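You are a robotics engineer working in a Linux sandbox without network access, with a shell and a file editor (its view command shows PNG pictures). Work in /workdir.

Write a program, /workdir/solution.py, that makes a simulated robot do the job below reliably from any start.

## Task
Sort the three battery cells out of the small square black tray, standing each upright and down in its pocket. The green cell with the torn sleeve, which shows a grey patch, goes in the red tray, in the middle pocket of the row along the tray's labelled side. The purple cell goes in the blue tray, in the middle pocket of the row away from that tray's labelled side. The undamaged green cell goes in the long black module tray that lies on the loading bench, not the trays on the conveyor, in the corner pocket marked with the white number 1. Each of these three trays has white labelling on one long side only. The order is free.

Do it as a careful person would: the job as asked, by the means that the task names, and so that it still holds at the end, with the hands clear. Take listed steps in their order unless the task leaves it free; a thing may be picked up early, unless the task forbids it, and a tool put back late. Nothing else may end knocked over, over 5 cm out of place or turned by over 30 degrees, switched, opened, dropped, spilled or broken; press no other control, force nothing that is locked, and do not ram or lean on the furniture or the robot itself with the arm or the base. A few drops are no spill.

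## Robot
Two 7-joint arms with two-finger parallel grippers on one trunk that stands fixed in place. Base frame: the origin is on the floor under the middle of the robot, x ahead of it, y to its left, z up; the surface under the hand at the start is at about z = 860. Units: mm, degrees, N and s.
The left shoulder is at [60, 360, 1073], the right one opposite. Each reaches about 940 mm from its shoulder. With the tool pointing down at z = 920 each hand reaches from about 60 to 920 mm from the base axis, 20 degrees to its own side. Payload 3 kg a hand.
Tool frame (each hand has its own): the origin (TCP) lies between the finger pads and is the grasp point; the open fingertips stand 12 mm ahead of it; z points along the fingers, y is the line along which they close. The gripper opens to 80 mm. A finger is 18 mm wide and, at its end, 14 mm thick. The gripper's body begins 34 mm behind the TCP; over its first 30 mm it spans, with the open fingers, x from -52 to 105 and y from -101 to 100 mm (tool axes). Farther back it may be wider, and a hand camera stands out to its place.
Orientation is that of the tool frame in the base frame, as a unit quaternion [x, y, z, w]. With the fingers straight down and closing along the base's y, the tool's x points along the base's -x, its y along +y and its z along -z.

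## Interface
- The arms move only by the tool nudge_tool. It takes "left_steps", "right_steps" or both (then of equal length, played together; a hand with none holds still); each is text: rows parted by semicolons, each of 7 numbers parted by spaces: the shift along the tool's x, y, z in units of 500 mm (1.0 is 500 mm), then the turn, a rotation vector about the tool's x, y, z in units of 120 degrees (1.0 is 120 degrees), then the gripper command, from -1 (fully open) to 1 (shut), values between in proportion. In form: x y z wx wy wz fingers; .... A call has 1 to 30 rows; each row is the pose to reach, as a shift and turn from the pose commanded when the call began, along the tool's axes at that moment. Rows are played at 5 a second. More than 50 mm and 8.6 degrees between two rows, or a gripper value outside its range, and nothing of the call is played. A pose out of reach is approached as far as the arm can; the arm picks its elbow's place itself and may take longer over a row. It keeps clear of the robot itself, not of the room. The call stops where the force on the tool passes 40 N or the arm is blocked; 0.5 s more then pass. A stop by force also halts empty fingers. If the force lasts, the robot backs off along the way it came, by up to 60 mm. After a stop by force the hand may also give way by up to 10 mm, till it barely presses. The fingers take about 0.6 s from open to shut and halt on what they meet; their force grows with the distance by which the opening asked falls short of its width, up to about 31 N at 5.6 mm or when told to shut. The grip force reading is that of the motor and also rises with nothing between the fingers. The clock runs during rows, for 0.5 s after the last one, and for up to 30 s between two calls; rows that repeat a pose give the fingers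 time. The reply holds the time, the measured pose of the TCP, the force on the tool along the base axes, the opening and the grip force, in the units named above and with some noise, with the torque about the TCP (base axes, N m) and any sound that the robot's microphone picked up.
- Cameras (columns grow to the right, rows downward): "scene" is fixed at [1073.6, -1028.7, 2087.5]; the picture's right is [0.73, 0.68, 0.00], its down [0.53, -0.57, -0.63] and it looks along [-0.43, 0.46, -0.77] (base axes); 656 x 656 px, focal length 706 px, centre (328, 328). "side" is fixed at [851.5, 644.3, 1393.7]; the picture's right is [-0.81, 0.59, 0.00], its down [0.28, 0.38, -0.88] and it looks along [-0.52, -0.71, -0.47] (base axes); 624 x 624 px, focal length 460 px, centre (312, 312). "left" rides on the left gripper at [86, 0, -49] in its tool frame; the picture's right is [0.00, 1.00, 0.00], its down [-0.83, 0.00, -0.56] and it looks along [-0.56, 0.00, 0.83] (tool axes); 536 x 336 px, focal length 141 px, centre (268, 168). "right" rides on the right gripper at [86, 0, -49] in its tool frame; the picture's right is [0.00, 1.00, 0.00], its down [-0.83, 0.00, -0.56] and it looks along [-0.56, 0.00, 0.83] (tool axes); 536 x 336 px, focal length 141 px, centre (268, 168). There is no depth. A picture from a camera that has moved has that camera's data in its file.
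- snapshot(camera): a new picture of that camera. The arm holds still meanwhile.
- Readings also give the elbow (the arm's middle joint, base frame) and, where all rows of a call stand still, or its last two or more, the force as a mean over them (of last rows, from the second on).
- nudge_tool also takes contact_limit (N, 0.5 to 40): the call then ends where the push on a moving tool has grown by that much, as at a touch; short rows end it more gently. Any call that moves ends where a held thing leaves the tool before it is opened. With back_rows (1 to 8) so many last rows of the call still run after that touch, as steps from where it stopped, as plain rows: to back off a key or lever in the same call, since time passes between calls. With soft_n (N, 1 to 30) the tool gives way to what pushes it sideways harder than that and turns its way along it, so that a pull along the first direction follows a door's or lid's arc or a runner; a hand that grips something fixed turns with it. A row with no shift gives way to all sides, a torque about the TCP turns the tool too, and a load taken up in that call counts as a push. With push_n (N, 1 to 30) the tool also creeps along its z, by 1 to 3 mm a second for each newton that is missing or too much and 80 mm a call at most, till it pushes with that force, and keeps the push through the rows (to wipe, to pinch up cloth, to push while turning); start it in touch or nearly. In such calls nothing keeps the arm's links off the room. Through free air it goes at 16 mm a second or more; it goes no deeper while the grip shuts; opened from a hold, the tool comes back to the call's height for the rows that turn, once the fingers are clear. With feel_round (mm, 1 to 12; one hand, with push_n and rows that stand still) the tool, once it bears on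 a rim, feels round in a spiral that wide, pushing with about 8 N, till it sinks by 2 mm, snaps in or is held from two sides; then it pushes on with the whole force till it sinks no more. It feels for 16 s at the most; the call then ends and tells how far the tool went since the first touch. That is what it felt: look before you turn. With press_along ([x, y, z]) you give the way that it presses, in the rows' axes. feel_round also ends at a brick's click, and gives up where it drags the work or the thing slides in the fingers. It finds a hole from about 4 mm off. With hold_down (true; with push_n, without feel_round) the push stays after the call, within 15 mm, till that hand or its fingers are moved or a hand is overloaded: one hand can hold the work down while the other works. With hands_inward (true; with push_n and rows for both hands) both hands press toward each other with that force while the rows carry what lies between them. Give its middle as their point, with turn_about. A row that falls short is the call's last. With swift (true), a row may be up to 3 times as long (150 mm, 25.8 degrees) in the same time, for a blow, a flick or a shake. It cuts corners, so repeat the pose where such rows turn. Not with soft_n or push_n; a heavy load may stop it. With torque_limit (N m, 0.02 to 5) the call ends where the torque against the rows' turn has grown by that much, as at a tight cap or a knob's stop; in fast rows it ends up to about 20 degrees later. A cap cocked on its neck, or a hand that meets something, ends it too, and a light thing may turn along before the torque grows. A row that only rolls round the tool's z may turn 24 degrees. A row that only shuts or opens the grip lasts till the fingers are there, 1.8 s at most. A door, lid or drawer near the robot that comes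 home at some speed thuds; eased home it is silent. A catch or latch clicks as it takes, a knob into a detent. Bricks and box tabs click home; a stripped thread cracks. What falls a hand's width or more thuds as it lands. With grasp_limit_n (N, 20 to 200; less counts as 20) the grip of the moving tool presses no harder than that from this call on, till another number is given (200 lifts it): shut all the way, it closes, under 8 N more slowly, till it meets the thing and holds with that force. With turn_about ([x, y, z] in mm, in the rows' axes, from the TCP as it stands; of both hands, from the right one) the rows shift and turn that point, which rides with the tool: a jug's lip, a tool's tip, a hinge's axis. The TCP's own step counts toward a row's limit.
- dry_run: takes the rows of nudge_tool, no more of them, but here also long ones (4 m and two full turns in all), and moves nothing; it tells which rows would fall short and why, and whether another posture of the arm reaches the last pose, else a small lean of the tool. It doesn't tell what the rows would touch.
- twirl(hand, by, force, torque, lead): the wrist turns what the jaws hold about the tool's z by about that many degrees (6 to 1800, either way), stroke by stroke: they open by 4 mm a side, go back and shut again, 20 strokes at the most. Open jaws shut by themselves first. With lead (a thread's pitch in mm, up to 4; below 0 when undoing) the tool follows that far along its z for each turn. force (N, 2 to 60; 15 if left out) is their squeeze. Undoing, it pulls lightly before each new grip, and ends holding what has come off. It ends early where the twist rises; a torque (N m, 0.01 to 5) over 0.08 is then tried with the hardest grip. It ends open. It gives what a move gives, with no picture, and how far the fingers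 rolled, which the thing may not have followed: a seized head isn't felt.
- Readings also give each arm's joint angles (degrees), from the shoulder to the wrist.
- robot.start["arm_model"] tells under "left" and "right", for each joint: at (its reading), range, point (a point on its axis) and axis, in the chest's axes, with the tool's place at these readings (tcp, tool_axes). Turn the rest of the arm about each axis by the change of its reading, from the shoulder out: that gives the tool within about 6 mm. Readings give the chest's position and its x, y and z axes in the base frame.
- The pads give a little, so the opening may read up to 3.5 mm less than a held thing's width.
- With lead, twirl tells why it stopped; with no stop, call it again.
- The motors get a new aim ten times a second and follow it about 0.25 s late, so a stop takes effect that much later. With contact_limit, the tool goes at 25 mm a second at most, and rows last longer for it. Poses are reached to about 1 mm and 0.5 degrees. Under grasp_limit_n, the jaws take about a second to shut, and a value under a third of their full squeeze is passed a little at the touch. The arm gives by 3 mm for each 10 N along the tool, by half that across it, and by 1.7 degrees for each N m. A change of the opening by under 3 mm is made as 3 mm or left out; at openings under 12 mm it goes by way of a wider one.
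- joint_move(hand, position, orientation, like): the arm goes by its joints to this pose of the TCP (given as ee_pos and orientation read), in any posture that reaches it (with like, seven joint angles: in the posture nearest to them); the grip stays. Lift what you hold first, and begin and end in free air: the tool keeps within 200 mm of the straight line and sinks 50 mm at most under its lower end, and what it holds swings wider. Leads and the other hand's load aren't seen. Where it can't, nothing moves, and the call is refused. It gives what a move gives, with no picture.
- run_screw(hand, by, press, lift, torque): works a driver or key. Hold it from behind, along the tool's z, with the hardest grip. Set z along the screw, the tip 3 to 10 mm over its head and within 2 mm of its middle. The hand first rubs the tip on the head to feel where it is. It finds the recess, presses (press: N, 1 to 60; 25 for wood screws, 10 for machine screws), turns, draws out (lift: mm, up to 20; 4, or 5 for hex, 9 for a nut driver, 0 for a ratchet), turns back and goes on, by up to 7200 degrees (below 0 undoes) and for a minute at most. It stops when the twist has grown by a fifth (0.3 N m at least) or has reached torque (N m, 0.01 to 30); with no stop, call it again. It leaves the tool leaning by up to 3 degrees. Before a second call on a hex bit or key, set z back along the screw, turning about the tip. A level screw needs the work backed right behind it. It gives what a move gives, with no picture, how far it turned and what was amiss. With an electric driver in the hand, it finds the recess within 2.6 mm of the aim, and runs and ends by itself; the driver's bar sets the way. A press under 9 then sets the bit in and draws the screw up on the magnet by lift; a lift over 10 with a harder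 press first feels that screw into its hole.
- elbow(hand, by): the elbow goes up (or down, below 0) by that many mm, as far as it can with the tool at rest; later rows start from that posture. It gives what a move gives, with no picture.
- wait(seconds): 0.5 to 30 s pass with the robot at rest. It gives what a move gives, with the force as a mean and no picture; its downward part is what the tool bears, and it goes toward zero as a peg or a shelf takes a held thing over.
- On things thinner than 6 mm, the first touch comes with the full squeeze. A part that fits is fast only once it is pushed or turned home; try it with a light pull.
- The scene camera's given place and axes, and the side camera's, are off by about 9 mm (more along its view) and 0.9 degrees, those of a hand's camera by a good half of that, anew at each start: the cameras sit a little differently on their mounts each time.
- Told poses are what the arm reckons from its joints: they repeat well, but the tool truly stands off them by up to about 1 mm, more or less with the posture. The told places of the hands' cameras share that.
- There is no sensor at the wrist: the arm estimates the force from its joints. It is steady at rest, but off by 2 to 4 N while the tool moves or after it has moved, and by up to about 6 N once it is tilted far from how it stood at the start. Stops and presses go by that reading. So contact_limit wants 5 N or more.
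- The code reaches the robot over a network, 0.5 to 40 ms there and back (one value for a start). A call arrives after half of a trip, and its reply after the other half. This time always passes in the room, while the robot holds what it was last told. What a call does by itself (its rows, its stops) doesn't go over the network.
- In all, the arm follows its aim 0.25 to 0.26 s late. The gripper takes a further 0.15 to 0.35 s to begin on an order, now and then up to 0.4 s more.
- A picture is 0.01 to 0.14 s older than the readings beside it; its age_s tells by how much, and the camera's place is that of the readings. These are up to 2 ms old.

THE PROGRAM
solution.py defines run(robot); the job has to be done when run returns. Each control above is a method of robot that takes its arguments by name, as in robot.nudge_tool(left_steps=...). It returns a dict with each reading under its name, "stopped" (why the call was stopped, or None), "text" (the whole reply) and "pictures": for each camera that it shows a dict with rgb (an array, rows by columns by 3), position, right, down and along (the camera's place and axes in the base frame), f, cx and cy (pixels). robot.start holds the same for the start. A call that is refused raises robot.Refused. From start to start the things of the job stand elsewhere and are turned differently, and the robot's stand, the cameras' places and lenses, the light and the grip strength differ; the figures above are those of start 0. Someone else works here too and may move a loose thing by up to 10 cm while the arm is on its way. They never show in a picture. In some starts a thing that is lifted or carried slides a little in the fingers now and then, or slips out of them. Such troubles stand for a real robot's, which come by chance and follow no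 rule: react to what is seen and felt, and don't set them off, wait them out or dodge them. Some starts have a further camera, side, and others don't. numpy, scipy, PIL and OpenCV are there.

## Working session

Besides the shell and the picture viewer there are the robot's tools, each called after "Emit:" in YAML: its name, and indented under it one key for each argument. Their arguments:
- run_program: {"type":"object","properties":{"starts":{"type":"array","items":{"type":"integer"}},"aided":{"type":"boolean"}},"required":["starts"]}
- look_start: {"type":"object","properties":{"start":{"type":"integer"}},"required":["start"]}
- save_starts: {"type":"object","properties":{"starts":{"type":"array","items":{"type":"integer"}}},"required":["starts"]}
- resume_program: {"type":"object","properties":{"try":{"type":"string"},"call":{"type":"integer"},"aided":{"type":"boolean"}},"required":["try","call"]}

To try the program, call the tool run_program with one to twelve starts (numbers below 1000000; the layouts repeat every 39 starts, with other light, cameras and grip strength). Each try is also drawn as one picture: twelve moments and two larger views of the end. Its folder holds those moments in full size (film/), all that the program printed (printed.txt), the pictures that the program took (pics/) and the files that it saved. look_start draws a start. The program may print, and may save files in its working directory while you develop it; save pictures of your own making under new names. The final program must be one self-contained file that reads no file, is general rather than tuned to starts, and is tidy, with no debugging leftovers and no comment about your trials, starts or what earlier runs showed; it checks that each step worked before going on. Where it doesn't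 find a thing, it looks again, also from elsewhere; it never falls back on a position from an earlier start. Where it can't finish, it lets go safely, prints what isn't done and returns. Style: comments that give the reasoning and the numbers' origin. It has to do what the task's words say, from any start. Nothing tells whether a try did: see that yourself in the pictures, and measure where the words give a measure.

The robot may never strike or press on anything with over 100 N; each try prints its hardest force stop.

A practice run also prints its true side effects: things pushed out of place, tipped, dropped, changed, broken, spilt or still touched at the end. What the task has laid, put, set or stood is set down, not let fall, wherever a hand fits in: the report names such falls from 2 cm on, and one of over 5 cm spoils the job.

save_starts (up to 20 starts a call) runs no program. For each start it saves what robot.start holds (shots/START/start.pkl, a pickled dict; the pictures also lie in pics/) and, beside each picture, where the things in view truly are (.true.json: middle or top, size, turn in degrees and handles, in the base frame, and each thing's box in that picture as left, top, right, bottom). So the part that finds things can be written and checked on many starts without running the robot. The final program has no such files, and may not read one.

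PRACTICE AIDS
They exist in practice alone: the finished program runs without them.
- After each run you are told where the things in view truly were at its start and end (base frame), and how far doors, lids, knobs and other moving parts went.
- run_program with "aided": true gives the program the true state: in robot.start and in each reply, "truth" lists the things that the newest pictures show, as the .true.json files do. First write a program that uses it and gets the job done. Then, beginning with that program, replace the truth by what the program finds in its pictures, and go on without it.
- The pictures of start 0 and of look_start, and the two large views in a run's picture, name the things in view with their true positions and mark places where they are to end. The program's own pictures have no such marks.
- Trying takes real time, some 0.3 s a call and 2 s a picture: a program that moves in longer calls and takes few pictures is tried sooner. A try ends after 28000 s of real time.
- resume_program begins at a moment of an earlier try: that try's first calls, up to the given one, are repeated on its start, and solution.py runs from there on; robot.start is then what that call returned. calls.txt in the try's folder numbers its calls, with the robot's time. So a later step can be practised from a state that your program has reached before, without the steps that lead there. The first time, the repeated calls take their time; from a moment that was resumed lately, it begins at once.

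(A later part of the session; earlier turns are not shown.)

```bash
cd /workdir && wc -l src/*.py && cat src/a_head.py src/e_arm.py
```

```text
   53 src/a_head.py
   85 src/b_view.py
  196 src/c_tray.py
  224 src/d_cell.py
  167 src/e_arm.py
  203 src/f_scene.py
  496 src/g_job.py
 1424 total
"""Sort three battery cells from the square black tray into their pockets.

Lengths are in mm, angles in degrees, places in the robot's base frame.
"""
from contextlib import suppress
from dataclasses import dataclass, field, replace

import cv2
import numpy as np
from scipy import ndimage
from scipy.optimize import least_squares
from scipy.spatial.transform import Rotation

BENCH = 860.0                        # height of the bench, from the robot's description
UP = np.array([0.0, 0.0, 1.0])
CELL_RADIUS, CELL_LENGTH = 9.15, 65.0  # a sleeved cell of the 18650 size


class Trouble(Exception):
    """A step has not worked; the text says which."""


class Lost(Trouble):
    """A cell is gone, so that trying again is of no use."""


def unit(vector):
    return vector / np.linalg.norm(vector, axis=-1, keepdims=True)


def wrapped(angle, period=360.0):
    return (angle + period / 2) % period - period / 2


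def heading(vector):
    return np.degrees(np.arctan2(vector[1], vector[0]))


def turned(points, yaw):
    """Points of the plane, turned about the origin."""
    c, s = np.cos(np.radians(yaw)), np.sin(np.radians(yaw))
    return np.asarray(points, float) @ np.array([[c, s], [-s, c]])


def at_height(points, z):
    points = np.asarray(points, float)[..., :2]
    return np.concatenate([points, np.full(points.shape[:-1] + (1,), z)], axis=-1)


def lattice(*axes):
    return np.stack(np.meshgrid(*axes, indexing="ij"), axis=-1).astype(float)



# -------------------------------------------------------------------- arms

FULLY_OPEN = 80.0
APPROACH = 45.0                             # from this far over a grasp, the fingertips are 12 mm clear of the cell
CAMERA = np.array([86.0, 0.0, -49.0])       # in the tool's frame


@dataclass(eq=False)
class Pose:
    """A pose of the tool with its fingers closing along a level line.

    At yaw 0 the camera is on the robot's side of the tool; pitch raises the camera's side.
    """
    position: np.ndarray
    yaw: float
    pitch: float = 0.0

    @property
    def axes(self):
        return Rotation.from_euler("ZY", [self.yaw, 180 + self.pitch], degrees=True).as_matrix()

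    def place(self, points):
        return self.position + points @ self.axes.T

    def raised(self, by):
        return replace(self, position=self.position + by * UP)

    def to_base(self, cell):
        return replace(cell, centre=self.place(cell.centre), axis=self.axes @ cell.axis)

    def to_tool(self, cell):
        return replace(cell, centre=(cell.centre - self.position) @ self.axes, axis=cell.axis @ self.axes)


def finger_boxes(opening):
    """Corners of each finger's tip and of its shank, which spreads toward the gripper's body."""
    tip = [(0, 12), (14, 12), (14, -10), (0, -10)]
    shank = [(8, -10), (16, -10), (32, -40), (8, -40)]
    return [np.array([[x, side * (opening / 2 + y), z] for x in (-9, 0, 9) for y, z in part])
            for side in (-1, 1) for part in (tip, shank)]


# The underside of the gripper's body with the camera, as described, and a generous wrist behind it.
BODY = np.concatenate([lattice(np.linspace(-52, 105, 12), np.linspace(-101, 101, 15), [-34]).reshape(-1, 3),
                       *(at_height(55 * CIRCLE[::2], z) for z in range(-64, -260, -30))])


class Arm:
    """One arm with its gripper and camera."""

    def __init__(self, robot, side):
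        self.robot, self.side = robot, side
        model = robot.start["arm_model"][side]
        self.shoulder = np.add(robot.start["chest position"], model["point"][0])
        self.twist_range = np.sort(np.multiply(model["range"][6], np.sign(model["axis"][6][2])))
        self.opening = FULLY_OPEN
        self.held = None            # the cell between the fingers, in the tool's frame
        self.mount = np.zeros(6)
        self.read(robot.start)
        # The hand starts over the bench, which is the light part of what lies under it.
        picture = robot.start["pictures"][side]
        raw = View(picture, 1.0, self.mount)
        under = raw.rgb[np.all(np.abs(raw.ground() - self.pose.position)[..., :2] < [80, 200], axis=-1)]
        light = under.mean(axis=1)
        self.white = np.median(under[light > 0.7 * np.percentile(light, 90)], axis=0)

    def read(self, reply):
        self.stopped = reply["stopped"]
        self.width = reply[f"{self.side}_grip_width"]
        self.axes = Rotation.from_quat(reply[f"{self.side}_orientation"]).as_matrix()
        self.pose = Pose(np.array(reply[f"{self.side}_ee_pos"], float), heading(self.axes[:, 1]) - 90,
                         np.degrees(np.arctan2(self.axes[2, 0], -self.axes[2, 2])))
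        # On a cell the fingers stay 17 mm apart or more, and squeeze with 20 N or more.
        if self.held and (self.width < 14 or reply[f"{self.side}_grip_force"] < 5):
            self.held = None
            raise Trouble("the cell has left the fingers")

    def bearing(self, place):
        return heading(place[:2] - self.shoulder[:2])

    def distance(self, place):
        return np.linalg.norm(place[..., :2] - self.shoulder[:2], axis=-1)

    def twist(self, pose):
        """About the angle that the last joint needs for the pose."""
        middle = self.twist_range.mean()
        return middle + wrapped(pose.yaw - self.bearing(pose.position) - middle)

    def strain(self, pose):
        """A cost for poses near the arm's limits, which spares dry runs of hopeless ones.

        By the arm's model, the wrist, 210 mm behind the TCP, gets about 800 mm from the
        shoulder; 90 mm less with the tool on its side. Within 280 mm the elbow is folded tight.
        """
        twist = self.twist(pose)
        lying = max(np.sin(np.radians(pose.pitch)), 0)
        wrist = self.distance(pose.place(np.array([0.0, 0.0, -210.0])))
        stretch, fold = max(wrist + 90 * lying - 790, 0), max(280 - wrist - 100 * lying, 0)
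        overturn = max(self.twist_range[0] + 15 - twist, twist - self.twist_range[1] + 15, 0)
        return abs(twist) * (0.1 + 0.3 * lying) + 3 * stretch + fold / 2 + 10 * overturn

    def steps(self, route, shift, turn):
        """Poses along a route, with the wrist turning the way that its range allows."""
        stops = [np.r_[pose.position, self.bearing(pose.position) + self.twist(pose), pose.pitch] for pose in route]
        poses = [route[0]]
        for start, end in zip(stops, stops[1:]):
            count = max(np.linalg.norm((end - start)[:3]) / shift, np.linalg.norm((end - start)[3:]) / turn)
            poses += [Pose(values[:3], *values[3:]) for values in np.linspace(start, end, int(np.ceil(count)) + 1)[1:]]
        return poses

    def rows(self, poses):
        rows, turn = [], np.zeros(3)
        for pose in poses:
            # Past half a turn, the rotation vector has to go on growing rather than flip over.
            short = Rotation.from_matrix(self.axes.T @ pose.axes).as_rotvec(degrees=True)
            turn = short - 360 * unit(short) if np.linalg.norm(short - turn) > 180 else short
            rows.append([*(pose.position - self.pose.position) @ self.axes / 500, *turn / 120,
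                         1 - 2 * self.opening / FULLY_OPEN])
        return {f"{self.side}_steps": "; ".join(" ".join(f"{value:.6f}" for value in row) for row in rows)}

    def still_rows(self, count):
        return {f"{self.side}_steps": "; ".join([f"0 0 0 0 0 0 {1 - 2 * self.opening / FULLY_OPEN:.3f}"] * count)}

    def reaches(self, goal):
        above = goal.raised(APPROACH)
        poses = self.steps([self.pose, replace(above, pitch=min(goal.pitch, 20)), above, goal], 150, 40)[1:]
        return "every row is in reach" in self.robot.dry_run(**self.rows(poses))["text"]

    def move(self, *route, speed=200.0, **options):
        """Follow the route; tell whether a contact_limit among the options has ended it early."""
        poses = self.steps([self.pose, *route], speed / 5, 8.0)[1:]     # 5 rows a second, each within 8.6 degrees
        for first in range(0, len(poses), 22):          # 22 rows stay under half a turn
            self.read(self.robot.nudge_tool(**self.rows(poses[first:first + 22]), **options))
            if self.stopped and "contact_limit" in options:
                return True
            if self.stopped:
                raise Trouble(f"the {self.side} arm was stopped: {self.stopped}")
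        if np.linalg.norm(self.pose.position - route[-1].position) > 8:
            raise Trouble(f"the {self.side} arm has fallen short")
        return False

    def touch(self, goal, speed=10.0):
        """Creep to the goal or till something is met. 7 N is just over the force reading's error."""
        return self.move(goal, speed=speed, contact_limit=7)

    def feel_for_pocket(self):
        """Spiral on the rim till the held cell sinks, then press it down lightly."""
        self.read(self.robot.nudge_tool(**self.still_rows(12), push_n=10, feel_round=4,
                                        press_along=(-UP @ self.axes).tolist()))

    def grip(self, opening):
        self.opening = opening
        self.read(self.robot.nudge_tool(**self.still_rows(2)))

    def look(self):
        """A picture from where the hand has come to rest, with the gripper masked out."""
        self.read(self.robot.wait(seconds=0.5))
        return self.view(self.robot.snapshot(camera=self.side))

    def view(self, reply):
        view = View(reply["pictures"][self.side], self.white, self.mount)
        for box in finger_boxes(self.width):
            view.seen[view.outline(self.pose.place(box), 7)] = 0
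        view.seen[int(view.project(self.pose.place(np.array([0.0, 0.0, -24.0])))[1]):] = 0
        return view
```

```bash
cd /workdir && sed -n 1,420p src/g_job.py
```

```text
# ----------------------------------------------------------------- the job

GRIP_HEIGHT = 44.0      # over the foot: in the deepest pocket, 22 mm, the fingertips stay 10 mm clear
END_GRIP = 22.0         # from the cell's middle: the pads, 18 mm wide, are still wholly on it
CLEARANCE = 15.0        # of a carried cell over the trays
SIDE_OPENING = 44.0     # leaves 13 mm on each side of a cell
CARRY_SPEED = 60.0      # mm/s, gentle with a damaged cell
EASY_REACH = 455.0      # from the shoulder; within 45 mm of this, the arm can also lay the tool on its side
TRAY_ENDS = [(0, -180), (0, 180)]       # spots on the module tray from over which its end and both sides show
OVERVIEW = BENCH + 320  # from here one picture takes in an arm's half of the bench
LEAN = 21.0             # pitched further with the camera down, the gripper's body meets the bench
RING = 1.35             # between the ring contrasts of a cell's two ends
SIDEWAYS = 74.0         # the same for a pitch with the camera up, holding a standing cell by its top


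def upright_pitch(held):
    """The tool's pitch at which a cell, given in the tool's frame, is upright."""
    return np.degrees(np.arctan2(held.axis[0], -held.axis[2]))


def holding(held, centre, yaw, pitch):
    """The pose of the tool that has the held cell's centre at a place."""
    return Pose(centre - Pose(np.zeros(3), yaw, pitch).place(held.centre), yaw, pitch)


def resting_pitches(held):
    """The pitches at which a held cell can be put down, each with the cell's tilt then, the least tilt first."""
    if abs(held.axis[1]) > 0.7:     # held by its ends, it stays level
        return [(0.0, 90)]
    pitches = [(wrapped(upright_pitch(held) + tilt), abs(tilt)) for tilt in (0, 90, -90, 180)]
    return [(pitch, tilt) for pitch, tilt in pitches if -LEAN <= pitch <= (LEAN if tilt == 90 else SIDEWAYS)]


def clears_bench(held, pitch, opening):
    """Whether, at this pitch, the held cell comes down on the bench before the hand does."""
    pose = Pose(np.zeros(3), 0.0, pitch)
    return pose.place(held.rims())[:, 2].min() < pose.place(np.concatenate([BODY, *finger_boxes(opening)]))[:, 2].min()


class Sorter:
    """Looks, plans and moves, with one arm at a time."""

    def __init__(self, robot):
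        self.robot = robot
        self.arms = [Arm(robot, side) for side in ("left", "right")]
        self.scene = Scene()

    # Getting about

    def clash(self, poses, opening, held=None, spared=None):
        shape = np.concatenate([BODY, *finger_boxes(opening), *([held.rims()] if held else [])])
        return self.scene.clash(np.concatenate([pose.place(shape) for pose in poses]), spared)

    def route(self, arm, goal):
        """Up, across and down to the goal, by the lowest and straightest way that is clear."""
        level = max(arm.pose.position[2], goal.position[2])
        across = at_height(turned([0, 1], heading(goal.position - arm.pose.position)), 0.0)
        # A cell is rather carried round things than over them: should it slip, it must not fall far.
        ways = [((30 if arm.held else 1) * rise + abs(aside) / 15, rise, aside, share)
                for rise in (0, 8, 16, 30, 55, 90, 140) for aside in (0, 50, -50, 100, -100)
                for share in ((0.5, 0.15, 0.85) if aside and arm.held else (0.5,))]
        best = (np.inf, None)
        for cost, rise, aside, share in sorted(ways):
            if cost > best[0]:
                break
            first, last = (replace(pose, position=at_height(pose.position, level + rise)) for pose in (arm.pose, goal))
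            # The arm reaches few places with the tool on its side, so it travels with it near upright.
            start, end = (replace(pose, pitch=min(pose.pitch, LEAN)) for pose in (first, last))
            line = arm.steps([start, end], 10, 8)
            bend = line[int(share * len(line))]
            stops = [first, start, replace(bend, position=bend.position + aside * across), end, last]
            if arm.held and aside and stops[2].position[0] < self.scene.front + 40:
                continue
            cost += self.clash([pose.raised(3 - CLEARANCE) for pose in arm.steps(stops, 12, 8)], arm.width, arm.held)
            if cost < best[0]:
                best = (cost, [*stops, goal])
        return best[1]

    def go(self, arm, goal):
        arm.move(*self.route(arm, goal), speed=CARRY_SPEED if arm.held else 200.0)

    def park(self, arm, ahead=330.0, aside=260.0):
        """Take a hand high up before its own shoulder, out of the other's way."""
        goal = Pose(at_height(arm.shoulder + [ahead, np.sign(arm.shoulder[1]) * aside, 0], OVERVIEW), 0.0)
        if np.linalg.norm(arm.pose.position - goal.position) > 10:
            arm.move(arm.pose.raised(max(BENCH + 230 - arm.pose.position[2], 0)), goal)

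    def choose(self, options, wanted):
        """Of options (cost, arm, pose, ...), the cheapest that touches nothing known and that the arm reaches."""
        options = sorted((option for option in options if option[0] < 1000), key=lambda option: option[0])
        for cost, arm, pose, *rest in options[:40]:
            note("option", wanted, round(cost, 1), arm.side, pose.position, round(arm.twist(pose)), round(pose.pitch))  #DEV
            self.park(self.arms[arm is self.arms[0]])
            if arm.reaches(pose):
                return arm, pose, *rest
        raise Trouble(f"there is no room or reach to {wanted}")

    def nearest_arm(self, *places):
        return min(self.arms, key=lambda arm: arm.distance(np.array(places)).max())

    # Looking

    def look(self, arms, poses):
        """A picture from the best of some poses, each given with its cost."""
        arm, pose = self.choose([(cost + arm.strain(pose) + self.clash([pose.raised(-CLEARANCE)], arm.width, arm.held),
                                  arm, pose) for arm in arms for cost, pose in poses], "look")
        self.go(arm, pose)
        view = arm.look()
        self.scene.clear_space(view)
        return view

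    def look_down(self, arm, place, twists, lowest=145):
        """Pictures of a place from above, with the camera swung round it."""
        bearing = arm.bearing(place)
        twists = sorted(twists, reverse=bool(arm.twist(arm.pose) > 0))
        return [self.look([arm], [((back + rise) / 4, Pose(at_height(place[:2] - turned([back, 0], bearing), BENCH + rise),
                                                           bearing + twist))
                                  for back in (-80, -40, 0, 40, 80, 130) for rise in (lowest, 185, 230)]) for twist in twists]

    def look_from(self, point, side, distance):
        """A picture of a point from about the given side and distance, some 45 degrees from above."""
        poses = []
        for aside, skew, rise in lattice([0, 25, -25], [0, 35, -35, 70, -70], [1.0, 1.3, 1.7]).reshape(-1, 3):
            camera = point + distance * at_height(turned([1, 0], side + aside), rise)
            yaw = side + aside + 180 + skew
            poses.append((abs(aside) / 3 + abs(skew) / 10 + 40 * rise, Pose(Pose(camera, yaw).place(-CAMERA), yaw)))
        return self.look([self.nearest_arm(point)], poses)

    def overviews(self):
        """Pictures of the bench from high up, two at a time, from ever other places."""
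        for ahead, aside in ((340, 60), (480, -160), (480, 330), (220, -100)):
            views = []
            for arm in self.arms:
                self.park(arm, ahead, aside)
                views.append(arm.look())
            yield views

    def survey(self):
        """Find the trays, and on them how each camera really sits on its hand."""
        views = [arm.view(self.robot.start) for arm in self.arms]
        for more in self.overviews():
            views += more
            missing = self.scene.find_trays(views)
            if not missing:
                break
        else:
            raise Trouble("not found: " + ", ".join(missing))
        for view in views:
            self.scene.clear_space(view)
        for arm in self.arms:
            self.calibrate(arm)

    def calibrate(self, arm):
        """Measure the camera on the nearest tray that serves; the long one is last, as only its end is in view."""
        module, *small = self.scene.trays
        targets = sorted(((tray, tray.centre) for tray in small), key=lambda target: arm.distance(target[1]))
        targets.append((module, min(module.place(TRAY_ENDS, BENCH), key=arm.distance)))
        for tray, place in targets:
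            with suppress(Trouble):
                views = self.look_down(arm, place, [0], 185) + self.look_down(arm, place, (-80, 0, 80), 105)
                mount = self.scene.calibrate(views, tray)
                if mount is not None:
                    note("mount", arm.side, mount)  #DEV
                    arm.mount = mount
                    self.scene.locate(views, tray)
                    return
        raise Trouble(f"the {arm.side} camera could not be measured")

    def locate(self, arm, tray, spot=(0, 0)):
        """Measure a tray from above a spot on it; gives the pictures."""
        for twists in ((-45, 45), (0, 90), (-90, 0)):
            views = self.look_down(arm, tray.place(spot, tray.top), twists)
            if self.scene.locate(views, tray):
                return views
        raise Trouble(f"the {tray.name} is not where it was")

    def identify_cells(self):
        """Find the three cells, and look round the green ones till one shows its grey patch."""
        square = self.scene.square
        arm, views = self.nearest_arm(square.centre), []
        for spot in ((0, 0), (40, 40), (-40, -40)):
            views = self.locate(arm, square, spot)
            greens, purples = (standing_cells(views, square, colour) for colour in ("green", "purple"))
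            if (len(greens), len(purples)) == (2, 1):
                break
        else:
            raise Trouble("the square tray does not show two green cells and a purple one")
        torn, purple, sound = self.scene.jobs
        (torn.cell, sound.cell), purple.cell = greens, purples[0]
        for _ in range(8):
            shares = np.array([bare_sectors(views, cell) for cell in greens])
            bare = np.sum(shares > 0.4, axis=1)
            note("bare", bare, shares)  #DEV
            if bare.max() >= bare.min() + 5:        # the patch spans up to 18 sectors, a glint one or two
                torn.cell, sound.cell = greens[bare.argmax()], greens[bare.argmin()]
                return
            promise = ndimage.uniform_filter1d(np.isnan(shares) + 3.0 * (shares > 0.4), 9, axis=1, mode="wrap")
            which, sector = np.unravel_index(promise.argmax(), promise.shape)
            views.append(self.look_from(greens[which].centre, heading(CIRCLE[sector]), 130))
        raise Trouble("neither green cell shows a grey patch")

    def find_labelled_side(self, tray):
        """Look at the long sides and turn the tray's frame so that +x is the labelled one."""
        for vote in (self.number_votes if tray.colour == "black" else self.sticker_votes)(tray):
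            if vote:
                tray.yaw += 0 if vote > 0 else 180
                return
        raise Trouble(f"the labelling of the {tray.name} cannot be made out")

    def number_votes(self, tray):
        """From over each end of the module tray in turn, which side shows numbers; 0 if that is not clear."""
        arm = self.nearest_arm(tray.centre)
        for end in sorted(TRAY_ENDS, key=lambda end: abs(arm.distance(tray.place(end, 0)) - EASY_REACH)):
            with suppress(Trouble):
                views = self.locate(arm, tray, end)
                ahead, behind = (sum(count_numbers(view, tray, side) for view in views) for side in (1, -1))
                note("label", tray.name, ahead, behind)  #DEV
                yield int(ahead >= 2 * behind + 2) - int(behind >= 2 * ahead + 2)

    def sticker_votes(self, tray):
        """From before each long wall in turn, the nearer first, which side has the stickers; 0 if that is not clear."""
        arm = self.nearest_arm(tray.centre)
        near = np.sign(tray.local(arm.shoulder)[0]) or 1
        for side, distance in ((near, 130), (-near, 130), (near, 100), (-near, 100)):
            with suppress(Trouble):
                self.locate(arm, tray)
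                wall = tray.place([side * tray.size[0] / 2, 0], (BENCH + tray.top) / 2)
                yield side * sticker_vote(self.look_from(wall, tray.yaw + 90 - 90 * side, distance), tray, side)

    def inspect(self, job):
        """Measure the cell from close by, following it if it is off its last place; tell whether it is there."""
        for twists in ((-45, 45), (-45, 45), (-90, 10), (-10, 90), (-45, 45)):
            place = job.cell.centre
            # The arm that is to take the cell measures it best, as its camera's error then cancels.
            arm = self.owner(job) if self.owner(job).distance(place) < 800 else self.nearest_arm(place)
            views = self.look_down(arm, place, twists)
            for tray in self.scene.trays:
                if tray.covers(place, 40):
                    self.scene.locate(views, tray)
            if self.scene.measure_cell(views, job) and np.linalg.norm((job.cell.centre - place)[:2]) < 50:
                return True
            if not any(self.scene.sightings(view, job) for view in views):
                break
        return False

    def find(self, job):
        """Find the cell wherever it has got to, and which way round it is."""
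        expected = job.cell.axis * job.resting
        if not (self.inspect(job) or self.search(job)):
            raise Lost("it is nowhere to be seen on the bench")
        cell = job.cell
        other_way = replace(cell, axis=-cell.axis)
        if cell.tilt > 75:          # either end may be hidden by a tray, so both are looked at
            turned_over = self.ring_shown(cell, [0]) > self.ring_shown(other_way, [0])
        elif abs(cell.axis @ expected) > 0.9:
            turned_over = cell.axis @ expected < 0
        else:                       # a cell that falls into a pocket has no room to turn over
            sunk = cell.foot[2] < self.scene.surface(cell.foot) - 8
            turned_over = not sunk and self.ring_shown(cell, [0, 60, -60]) > RING
        job.cell = other_way if turned_over else cell

    def ring_shown(self, cell, asides):
        """The least ring contrast of the cell's head from some sides; glare comes from one side only."""
        side = heading(cell.axis) if cell.tilt > 15 else self.nearest_arm(cell.centre).bearing(cell.centre) + 180
        contrasts = []
        for aside in asides:
            with suppress(Trouble):
                contrasts.append(ring_contrast(self.look_from(cell.head, side + aside, 85), cell))
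        return min(filter(np.isfinite, contrasts), default=RING)

    def search(self, job):
        last = job.cell
        for views in self.overviews():
            job.cell = last
            for place in [place for view in views for place in self.scene.sightings(view, job)[:2]]:
                job.cell = replace(last, centre=place)
                if self.nearest_arm(place).distance(place) < 900 and self.inspect(job):
                    return True
        return False

    # Handling

    def owner(self, job):
        return self.nearest_arm(job.tray.place(job.pocket, BENCH))

    def grasps(self, arm, cell):
        """Poses and openings for taking a cell by its sides or, if it lies, by its ends."""
        standing = abs(cell.axis[2]) > 0.995
        for yaw in arm.bearing(cell.centre) + np.arange(-180, 180, 15) if standing else heading(cell.axis) + np.array([0, 180]):
            for pitch in range(-20, 71, 10):
                ahead = Pose(cell.centre, yaw, pitch).axes[:, 2]
                slant = ahead @ cell.axis
                if abs(slant) > 0.8:
                    shift = -np.sign(slant) * (GRIP_HEIGHT - CELL_LENGTH / 2)
                    yield Pose(cell.centre + shift * cell.axis, yaw, pitch), SIDE_OPENING
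                    continue
                # Across the cell, the pads take it 7 mm short of their middle; so the tips clear what it lies on.
                for shift in (END_GRIP, 0, -END_GRIP):
                    yield Pose(cell.centre + shift * cell.axis - 7 * unit(ahead - slant * cell.axis), yaw, pitch), SIDE_OPENING
        if abs(cell.axis[2]) < 0.15:
            for yaw, aside in lattice(heading(cell.axis) + np.array([-90, 90]), [0, 4, -4]).reshape(-1, 2):
                yield Pose(cell.centre + at_height(turned([aside, 0], yaw), 6.0), yaw), FULLY_OPEN

    def ready_to_seat(self, job, arm, held):
        return arm is self.owner(job) and abs(held.axis[1]) < 0.7 and abs(upright_pitch(held)) <= LEAN

    def pick(self, job):
        """Take the cell with the grasp that leaves the fewest regrasps to do; gives the arm."""
        cell, options = job.cell, []
        for arm in self.arms:
            for pose, opening in self.grasps(arm, cell):
                held = pose.to_tool(cell)
                ends = [tilt for pitch, tilt in resting_pitches(held) if clears_bench(held, pitch, opening)]
                if ends:
                    cost = abs(upright_pitch(held)) if self.ready_to_seat(job, arm, held) else 200 + 2 * ends[0]
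                    cost += 100 * (opening == FULLY_OPEN) + 50 * (arm is not self.owner(job))
                    cost += (np.linalg.norm((cell.centre - pose.position)[:2]) + abs(pose.pitch)) / 4     # less droop
                    options.append((cost + arm.strain(pose) + self.clash([pose], opening, spared=job), arm, pose, opening))
        arm, pose, opening = self.choose(options, "grasp the cell")
        self.go(arm, pose.raised(cell.rims()[:, 2].max() + 32 - pose.position[2]))
        view = arm.look()
        hull = sleeve_hull(view, cell.colour, view.outline(cell.rims()), self.scene.other_cells(view, job))
        note("confirm", hull is not None and np.median(np.abs(hull_misses(view, hull, cell, self.scene.surface(cell.centre)))))  #DEV
        if hull is None or np.median(np.abs(hull_misses(view, hull, cell, self.scene.surface(cell.centre)))) > 4:
            raise Trouble("the cell has moved")
        arm.grip(opening)
        if arm.touch(pose.raised(6), 25) or arm.touch(pose) and arm.pose.position[2] > pose.position[2] + 3:
            raise Trouble("the hand has met something on its way to the cell")
        arm.grip(0)
        # The pads give, so the opening reads up to 3.5 mm less than the width.
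        if abs(arm.width + 1.5 - (CELL_LENGTH if opening == FULLY_OPEN else 2 * CELL_RADIUS)) > 3:
            raise Trouble("the fingers have not closed on the cell")
        arm.held, job.resting = arm.pose.to_tool(cell), False
        arm.held.centre[1] = 0
        if opening != FULLY_OPEN:       # the pads have squared it up
            arm.held.axis = unit(arm.held.axis * [1, 0, 1])
        arm.move(arm.pose.raised(self.scene.surface(cell.rims(), 5).max() + CLEARANCE - cell.rims()[:, 2].min()),
                 speed=CARRY_SPEED)
        self.check_hold(arm, arm.look())
        return arm

    def check_hold(self, arm, view):
        """See whether the cell has slid in the fingers. Under 2 mm, the picture is less sure than the grasp."""
        expected = arm.pose.to_base(arm.held)
        if abs(unit(CAMERA) @ arm.held.axis) > 0.8:     # seen end on, its outline tells nothing
            return None
        cell = fit_held_cell(view, expected, arm.pose.position, self.scene.surface(expected.foot))
        if cell is not None:
            note("hold", arm.held.foot, arm.pose.to_tool(cell).foot, round(upright_pitch(arm.pose.to_tool(cell)), 1))  #DEV
            if np.linalg.norm((cell.foot - expected.foot) @ arm.axes[:, ::2]) > 2:
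                arm.held = arm.pose.to_tool(cell)
        return cell

    def hover(self, job, arm, leeway):
        """Bring the cell upright over its pocket and measure both in one picture."""
        tray = job.tray
        for _ in range(4):
            def over_pocket(yaw, z):
                return holding(arm.held, tray.place(job.pocket, z + CELL_LENGTH / 2), yaw, upright_pitch(arm.held))

            poses = [over_pocket(yaw, tray.floor) for yaw in arm.pose.yaw + np.arange(-180, 180, 15)]
            _, pose = self.choose([(arm.strain(pose) + abs(wrapped(pose.yaw - arm.pose.yaw)) / 8
                                    + self.clash([pose], SIDE_OPENING), arm, pose) for pose in poses], "set the cell in")
            self.go(arm, over_pocket(pose.yaw, tray.top + CLEARANCE))
            view = arm.look()
            cell = self.check_hold(arm, view)
            if not self.scene.refine(view, tray, job.pocket, leeway):
                self.locate(arm, tray, job.pocket)
                continue
            aim = over_pocket(pose.yaw, tray.top + 4)
            if np.linalg.norm((aim.position - arm.pose.position)[:2]) < 4:
                if cell is not None:
                    # Sideways the cell shows the camera's own error, which the pocket shares.
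                    aim.position -= arm.axes[:, 1] * (arm.pose.to_tool(cell).foot[1] - arm.held.foot[1])
                return aim
        raise Trouble("the cell could not be lined up with its pocket")

    def seat(self, job, arm):
        """Lower the cell into its pocket, and let go only once it is seen to be down."""
        tray = job.tray
        for leeway in (4, 8, 8, 8):     # feeling for the pocket may drag the tray a little
            aim = self.hover(job, arm, leeway)
            arm.move(aim, speed=CARRY_SPEED)
            arm.touch(aim.raised(tray.floor - tray.top - 4 - 3))
            note("touch", arm.pose.to_base(arm.held).foot[2] - tray.floor)  #DEV
            if arm.pose.to_base(arm.held).foot[2] > tray.floor + 4:
                arm.feel_for_pocket()
            self.check_hold(arm, arm.look())
            if arm.pose.to_base(arm.held).foot[2] < tray.floor + 4:
                self.release(job, arm)
                return
            arm.move(arm.pose.raised(CLEARANCE), speed=CARRY_SPEED)
        raise Trouble("the cell does not go into its pocket")

    def set_down(self, job, arm):
        """Put the cell on the bare bench, as near upright as the grasp allows, where it is easy to take again."""
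        held = arm.held
        spots, rooms = self.scene.free_spots()
        costs = np.linalg.norm(spots - arm.pose.position[:2], axis=1) / 15 + np.maximum(100 - rooms, 0) / 2
        costs += np.maximum(np.abs(arm.distance(spots) - EASY_REACH) - 45, 0)
        costs += np.maximum(self.owner(job).distance(spots) - 700, 0)
        for pitch, tilt in [*resting_pitches(held), (arm.pose.pitch, None)]:
            if tilt is not None and not clears_bench(held, pitch, arm.width + 26):
                continue
            height = BENCH - Pose(np.zeros(3), 0.0, pitch).place(held.rims() - held.centre)[:, 2].min()
            options = []
            for index in np.argsort(costs)[:60]:
                for twist in range(-180, 180, 15):
                    pose = holding(held, at_height(spots[index], height), arm.bearing(spots[index]) + twist, pitch)
                    cost = costs[index] + arm.strain(pose) + self.clash([pose.raised(2)], arm.width + 26)
                    options.append((cost + (self.awkwardness(arm, pose.to_base(held)) if tilt == 90 else 0), arm, pose))
            try:
                _, pose = self.choose(options, "put the cell down")
            except Trouble:
                continue
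            self.go(arm, pose.raised(CLEARANCE))
            # A standing cell may have slid up in the fingers; a lying one is 3 mm under their tips.
            if arm.touch(pose.raised(-6 if tilt == 90 else -15), 7):
                self.release(job, arm)
```

```bash
cd /workdir && sed -n 420,500p src/g_job.py; cat src/f_scene.py
```

```text
                self.release(job, arm)
                return
            self.scene.strike_out(pose.to_base(held).centre)
            arm.move(pose.raised(CLEARANCE), speed=CARRY_SPEED)
            raise Trouble("the bench was not felt under the cell")
        raise Trouble("there is no place to put the cell down")

    def awkwardness(self, arm, cell):
        """A cost for the two poses that stand a lying cell up: taking it by its head, and pitching a quarter turn."""
        yaw = heading(cell.axis) + 180
        poses = [Pose(cell.centre + END_GRIP * cell.axis + 8 * UP, yaw, -20.0), Pose(cell.centre + 50 * UP, yaw, 70.0)]
        return min(sum(map(arm.strain, poses)) + 3 * max(abs(arm.twist(poses[1])) - 40, 0)
                   + self.clash(poses, SIDE_OPENING), 500)

    def release(self, job, arm):
        """Open the fingers and draw them straight up, till their tips are clear of a cell that stands on a tray."""
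        if arm.held:
            job.cell, job.resting, arm.held = arm.pose.to_base(arm.held), True, None
        arm.grip(min(max(arm.width + 14, SIDE_OPENING), FULLY_OPEN))
        arm.move(arm.pose.raised(np.clip(BENCH + 115 - arm.pose.position[2], 10, APPROACH)), speed=100)
        arm.grip(FULLY_OPEN)

    def free_hands(self, job):
        """After trouble, put down what is held and get the hands clear."""
        for arm in self.arms:
            if arm.held:
                with suppress(Trouble):
                    self.set_down(job, arm)
            if arm.held:
                with suppress(Trouble):
                    arm.touch(arm.pose.raised(BENCH - arm.pose.position[2]))
            if arm.opening < FULLY_OPEN:
                if not job.resting:
                    job.cell = replace(job.cell, centre=arm.pose.position)
                with suppress(Trouble):
                    self.release(job, arm)

    def sort(self, job):
        """Look, act and look again, till the cell is seen upright and down in its pocket."""
        self.find_labelled_side(job.tray)
        if job.tray.colour == "black":      # its pocket may be at the end that has not been looked at
            self.locate(self.owner(job), job.tray, job.pocket)
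        for _ in range(60):     # a cell that has fallen on its head takes five rounds, and it may fall again
            try:
                self.find(job)
                if job.done:
                    return
                arm = self.pick(job)
                if self.ready_to_seat(job, arm, arm.held):
                    self.seat(job, arm)
                else:
                    self.set_down(job, arm)
            except Lost:
                raise
            except Trouble as trouble:
                print(f"{job.name}: {trouble}; looking again")
                self.free_hands(job)
        raise Trouble("too many tries")


def run(robot):
    sorter = Sorter(robot)
    try:
        sorter.survey()
        sorter.identify_cells()
    except Trouble as trouble:
        print(f"No cell is sorted: {trouble}")
        return
    for job in sorter.scene.jobs:
        try:
            sorter.sort(job)
            print(f"The {job.name} stands in its pocket of the {job.tray.name}.")
        except Trouble as trouble:
            print(f"Not done: the {job.name}: {trouble}")
    for arm in sorter.arms:
        with suppress(Trouble):
            sorter.park(arm)

# --------------------------------------------------------------- the bench

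@dataclass(eq=False)
class Job:
    """A cell and the pocket that it goes in."""
    name: str
    tray: Tray
    pocket: np.ndarray
    cell: Cell = None           # where it was last seen
    resting: bool = True        # false while it is carried or lost

    @property
    def done(self):
        goal = cell_in(self.tray, self.pocket, self.cell.colour)
        return self.resting and np.linalg.norm(self.cell.head - goal.head) < 3


class Scene:
    """What is known of the bench: the trays, the cells, and how high other things may stand."""

    STEP = 8.0

    def __init__(self):
        self.square = black_tray("square tray", 6)
        module, red, blue = black_tray("module tray", 20), coloured_tray("red"), coloured_tray("blue")
        self.trays = [module, self.square, red, blue]
        # The module's numbers count up along its y, so number 1 is at the first column's end on the labelled side.
        self.jobs = [Job("torn green cell", red, np.array([18.0, 0.0])),
                     Job("purple cell", blue, np.array([-18.0, 0.0])),
                     Job("undamaged green cell", module, module.pockets[7])]
        self.places = self.grid(self.STEP)
        self.levels = BENCH + np.arange(0, 200, 15.0)
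        self.solid = np.ones(self.levels.shape + self.places.shape[:2], bool)
        self.bare = np.zeros(self.places.shape[:2])     # votes for and against bare bench
        self.clutter = np.full(self.bare.shape, self.levels[-1])
        self.front = 0.0            # x of the bench's front edge

    @staticmethod
    def grid(step):
        """Places over all that the two arms reach."""
        return lattice(np.arange(100, 1000, step), np.arange(-1300, 1300, step))

    def others(self, tray):
        return [other for other in self.trays
                if other is not tray and other.colour == tray.colour and other.centre is not None]

    def find_trays(self, views):
        """Place the trays from views of the whole bench; tell which are missing.

        The long black tray goes first, as the square one would also fit on its end.
        """
        places = self.grid(4.0)
        for tray in self.trays:
            tray.centre = None
        for tray in self.trays:
            found, fit = match_outline(footprint(views, tray, places, self.others(tray)), places, tray, 90)
            note("find", tray.name, found.centre, found.yaw, round(fit, 2))  #DEV
            if fit > 0.45:      # a whole tray scores 0.6 to 0.9
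                tray.centre, tray.yaw = found.centre, found.yaw
        return [tray.name for tray in self.trays if tray.centre is None]

    def locate(self, views, tray):
        """Measure a tray anew in views from well above it; tell whether that worked."""
        sighted = sight_tray(views, tray, self.others(tray))
        return any(self.update(tray, fit_tray(views, [rough] * len(views))) for rough in lookalikes(sighted))

    def calibrate(self, views, tray):
        """How the camera really sits on its hand, from views of a tray; None if they do not bear any mounting out.

        It can be off by 20 mm along its view, which alters the scale so much that the search has to start nearer.
        """
        for along in (0, 10, -10, 20, -20):
            for rough in lookalikes(tray):
                for view in views:
                    view.set_mount([0, 0, along, 0, 0, 0])
                if fit_tray(views, [sight_tray([view], rough, self.others(tray)) for view in views], calibrate=True):
                    return views[0].mount
        return None

    def refine(self, view, tray, pocket, leeway):
        """Measure a tray from close by, where one pocket looks like the next; so it may not have moved far."""
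        fitted = fit_tray([view], [tray])
        near = fitted is not None and np.linalg.norm(fitted.place(pocket, 0) - tray.place(pocket, 0)) < leeway
        return near and self.update(tray, fitted)

    def update(self, tray, fitted):
        if fitted is None:
            return False
        for job in self.jobs:       # cells in a tray go where it goes
            if job.cell and job.resting and tray.covers(job.cell.centre):
                job.cell.centre = fitted.place(tray.local(job.cell.centre), job.cell.centre[2])
        tray.centre, tray.yaw = fitted.centre, fitted.yaw
        return True

    def clear_space(self, view):
        """Strike out the space through which a view sees the bare bench, a tray, or the floor before the bench."""
        rgb = cv2.GaussianBlur(view.rgb, (0, 0), 1.0)
        light = np.log(rgb.mean(axis=2) + 0.05)
        even = (np.hypot(*np.gradient(light)) < 0.014) & (np.abs(light) < 0.5) & (view.seen > 0)
        even &= np.abs(np.log((rgb[..., 0] + 0.05) / (rgb[..., 2] + 0.05))) < 0.09      # the floor is warmer
        patches, _ = ndimage.label(ndimage.binary_erosion(even, iterations=2))
        ground = view.ground()
        # Machine housings and a brightly lit floor are as grey as the bench, but no tray lies on them.
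        foremost = min(tray.corners[:, 0].min() for tray in self.trays)
        counts = np.bincount(patches[(self.surface(ground, 60) > BENCH) & (ground[..., 0] > foremost + 50)], minlength=1)
        bench = np.isin(patches, 1 + np.flatnonzero(counts[1:] > 30))
        places = at_height(self.places, BENCH)
        votes = view.sample(np.where(bench, 2, -1).astype(np.float32), places)      # it is often hidden or shaded
        self.bare += np.nan_to_num(votes) * (view.steepness(places) > STEEP)
        self.front = min(self.places[np.argmax(np.sum(self.bare > 0, axis=1) > 30), 0, 0], foremost)
        clear = ndimage.binary_dilation(bench, iterations=4) | view.sleeves | (ground[..., 0] < self.front + 20)
        clear |= self.surface(ground, 25) > BENCH       # with the shade round a tray
        image = cv2.medianBlur(clear.astype(np.float32), 5)
        for solid, z in zip(self.solid, self.levels):
            solid &= ~(view.sample(image, at_height(self.places, z)) > 0.5)
        heights = BENCH + 15 * np.cumprod(self.solid, axis=0).sum(axis=0)     # nothing floats
        self.clutter = ndimage.maximum_filter(np.where(self.places[..., 0] < self.front, BENCH, heights), 3)

    def surface(self, points, margin=0.0):
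        """Height of the tray or bench under the points."""
        return np.max([np.where(tray.covers(points, margin), tray.top, BENCH) for tray in self.trays], axis=0)

    def clash(self, points, spared=None):
        """How far the points reach into things. What is known counts 1000 times what is only suspected."""
        depth = np.clip(self.surface(points, 1.0) - points[:, 2], 0, 10)
        for job in self.jobs:
            if job.cell and job.resting and job is not spared:
                offsets = points - job.cell.centre
                along = np.clip(offsets @ job.cell.axis, -CELL_LENGTH / 2, CELL_LENGTH / 2)
                depth += np.maximum(CELL_RADIUS + 4 - np.linalg.norm(offsets - np.outer(along, job.cell.axis), axis=1), 0)
        index = np.clip(np.round((points[:, :2] - self.places[0, 0]) / self.STEP), 0, np.array(self.bare.shape) - 1)
        return 1000 * depth.sum() + np.clip(self.clutter[tuple(index.astype(int).T)] - points[:, 2], 0, 10).sum()

    def other_cells(self, view, job):
        mask = np.zeros(view.seen.shape, bool)
        for other in self.jobs:
            if other is not job and other.resting and other.cell.colour == job.cell.colour:
                if (other.cell.centre - view.origin) @ view.axes[:, 2] > 40:
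                    mask |= view.outline(other.cell.rims(), 5)
        return mask

    def sightings(self, view, job):
        """Places where the view shows the colour of the job's cell, the nearest to its last place first."""
        mask = view.sleeve_mask(job.cell.colour) & ~self.other_cells(view, job) & (view.seen > 0)
        _, _, stats, middles = cv2.connectedComponentsWithStats(mask.astype(np.uint8))
        places = view.on_plane(middles[1:], BENCH + 25)
        areas = stats[1:, cv2.CC_STAT_AREA] * ((places - view.origin) @ view.axes[:, 2] / view.focal) ** 2
        places = places[(areas > 200) & (view.steepness(places) > 0.4)]     # a cell's end alone has 260 mm2
        return sorted(places, key=lambda place: np.linalg.norm(place - job.cell.centre))

    def measure_cell(self, views, job):
        """Fit the job's cell to the views; tell whether it was there and still."""
        sightings = [self.sightings(view, job) for view in views]
        job.resting = False
        if not all(sightings):
            return False
        job.cell = replace(job.cell, centre=sightings[-1][0])
        hulls = [sleeve_hull(view, job.cell.colour, view.outline(cube(places[0], 45)), self.other_cells(view, job))
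                 for view, places in zip(views, sightings)]
        if all(hull is not None for hull in hulls):
            cell = self.cell_in_pocket(views, hulls, job.cell) or self.loose_cell(views, hulls, job.cell)
            job.cell, job.resting = cell or job.cell, cell is not None
        return job.resting

    def cell_in_pocket(self, views, hulls, rough):
        """The cell standing right down in a pocket near the rough one, if its silhouettes show just that."""
        def mismatch(tray, cell):
            return max(np.abs(hull_misses(view, hull, cell, tray.top)).mean() for view, hull in zip(views, hulls))

        cells = [(tray, cell_in(tray, pocket, rough.colour)) for tray in self.trays
                 for pocket in tray.pockets[np.linalg.norm(tray.pockets - tray.local(rough.centre), axis=1) < 80]]
        best = min(cells, key=lambda pair: mismatch(*pair), default=None)
        note("in pocket", best and (best[1].centre, round(mismatch(*best), 2), head_offset(views, best[1])))  #DEV
        return best[1] if best and mismatch(*best) < 1.8 and abs(head_offset(views, best[1])) < 7 else None

    def loose_cell(self, views, hulls, rough):
        """The cell in any pose. Its distance is what the pictures tell worst, so it is put on what lies under it."""
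        cell, miss = fit_resting_cell(views, hulls, rough)
        points, surface = cell.skin(), self.surface(cell.centre)
        gap = np.min(points[:, 2] - self.surface(points, -3))
        note("cell fit", cell.centre, cell.axis, round(miss, 2), round(gap, 1))  #DEV
        if miss > 1.2 or not -15 < gap < 50:
            return None
        # The free fit is good to 6 mm and 9 degrees; a cell that leans on a tray slopes by 18 degrees or more.
        slope, height = abs(90 - cell.tilt), cell.centre[2] - surface
        if slope < 12 and abs(height - CELL_RADIUS) < 7 or slope > 80 and abs(height - CELL_LENGTH / 2) < 7:
            return settled_cell(views, hulls, cell, surface)
        sight = np.mean([view.origin for view in views], axis=0) - cell.centre
        if -4 < gap < 8:        # beyond that it is sunk in a pocket's mouth, or lies on some other thing
            cell.centre = cell.centre - gap * sight / sight[2]
        return replace(cell, axis=cell.axis if cell.axis[2] >= 0 else -cell.axis)

    def strike_out(self, place):
        """Take back that there is bare bench at a place."""
        self.bare[np.linalg.norm(self.places - place[:2], axis=-1) < 80] = -np.inf

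    def free_spots(self):
        """Places on the bare bench, each with the room round it."""
        bare = ndimage.binary_closing(self.bare > 0, iterations=2) & (self.surface(self.places) == BENCH)
        room = self.STEP * ndimage.distance_transform_edt(bare & (self.places[..., 0] > self.front))[::3, ::3]
        return self.places[::3, ::3][room > 20], room[room > 20]
```

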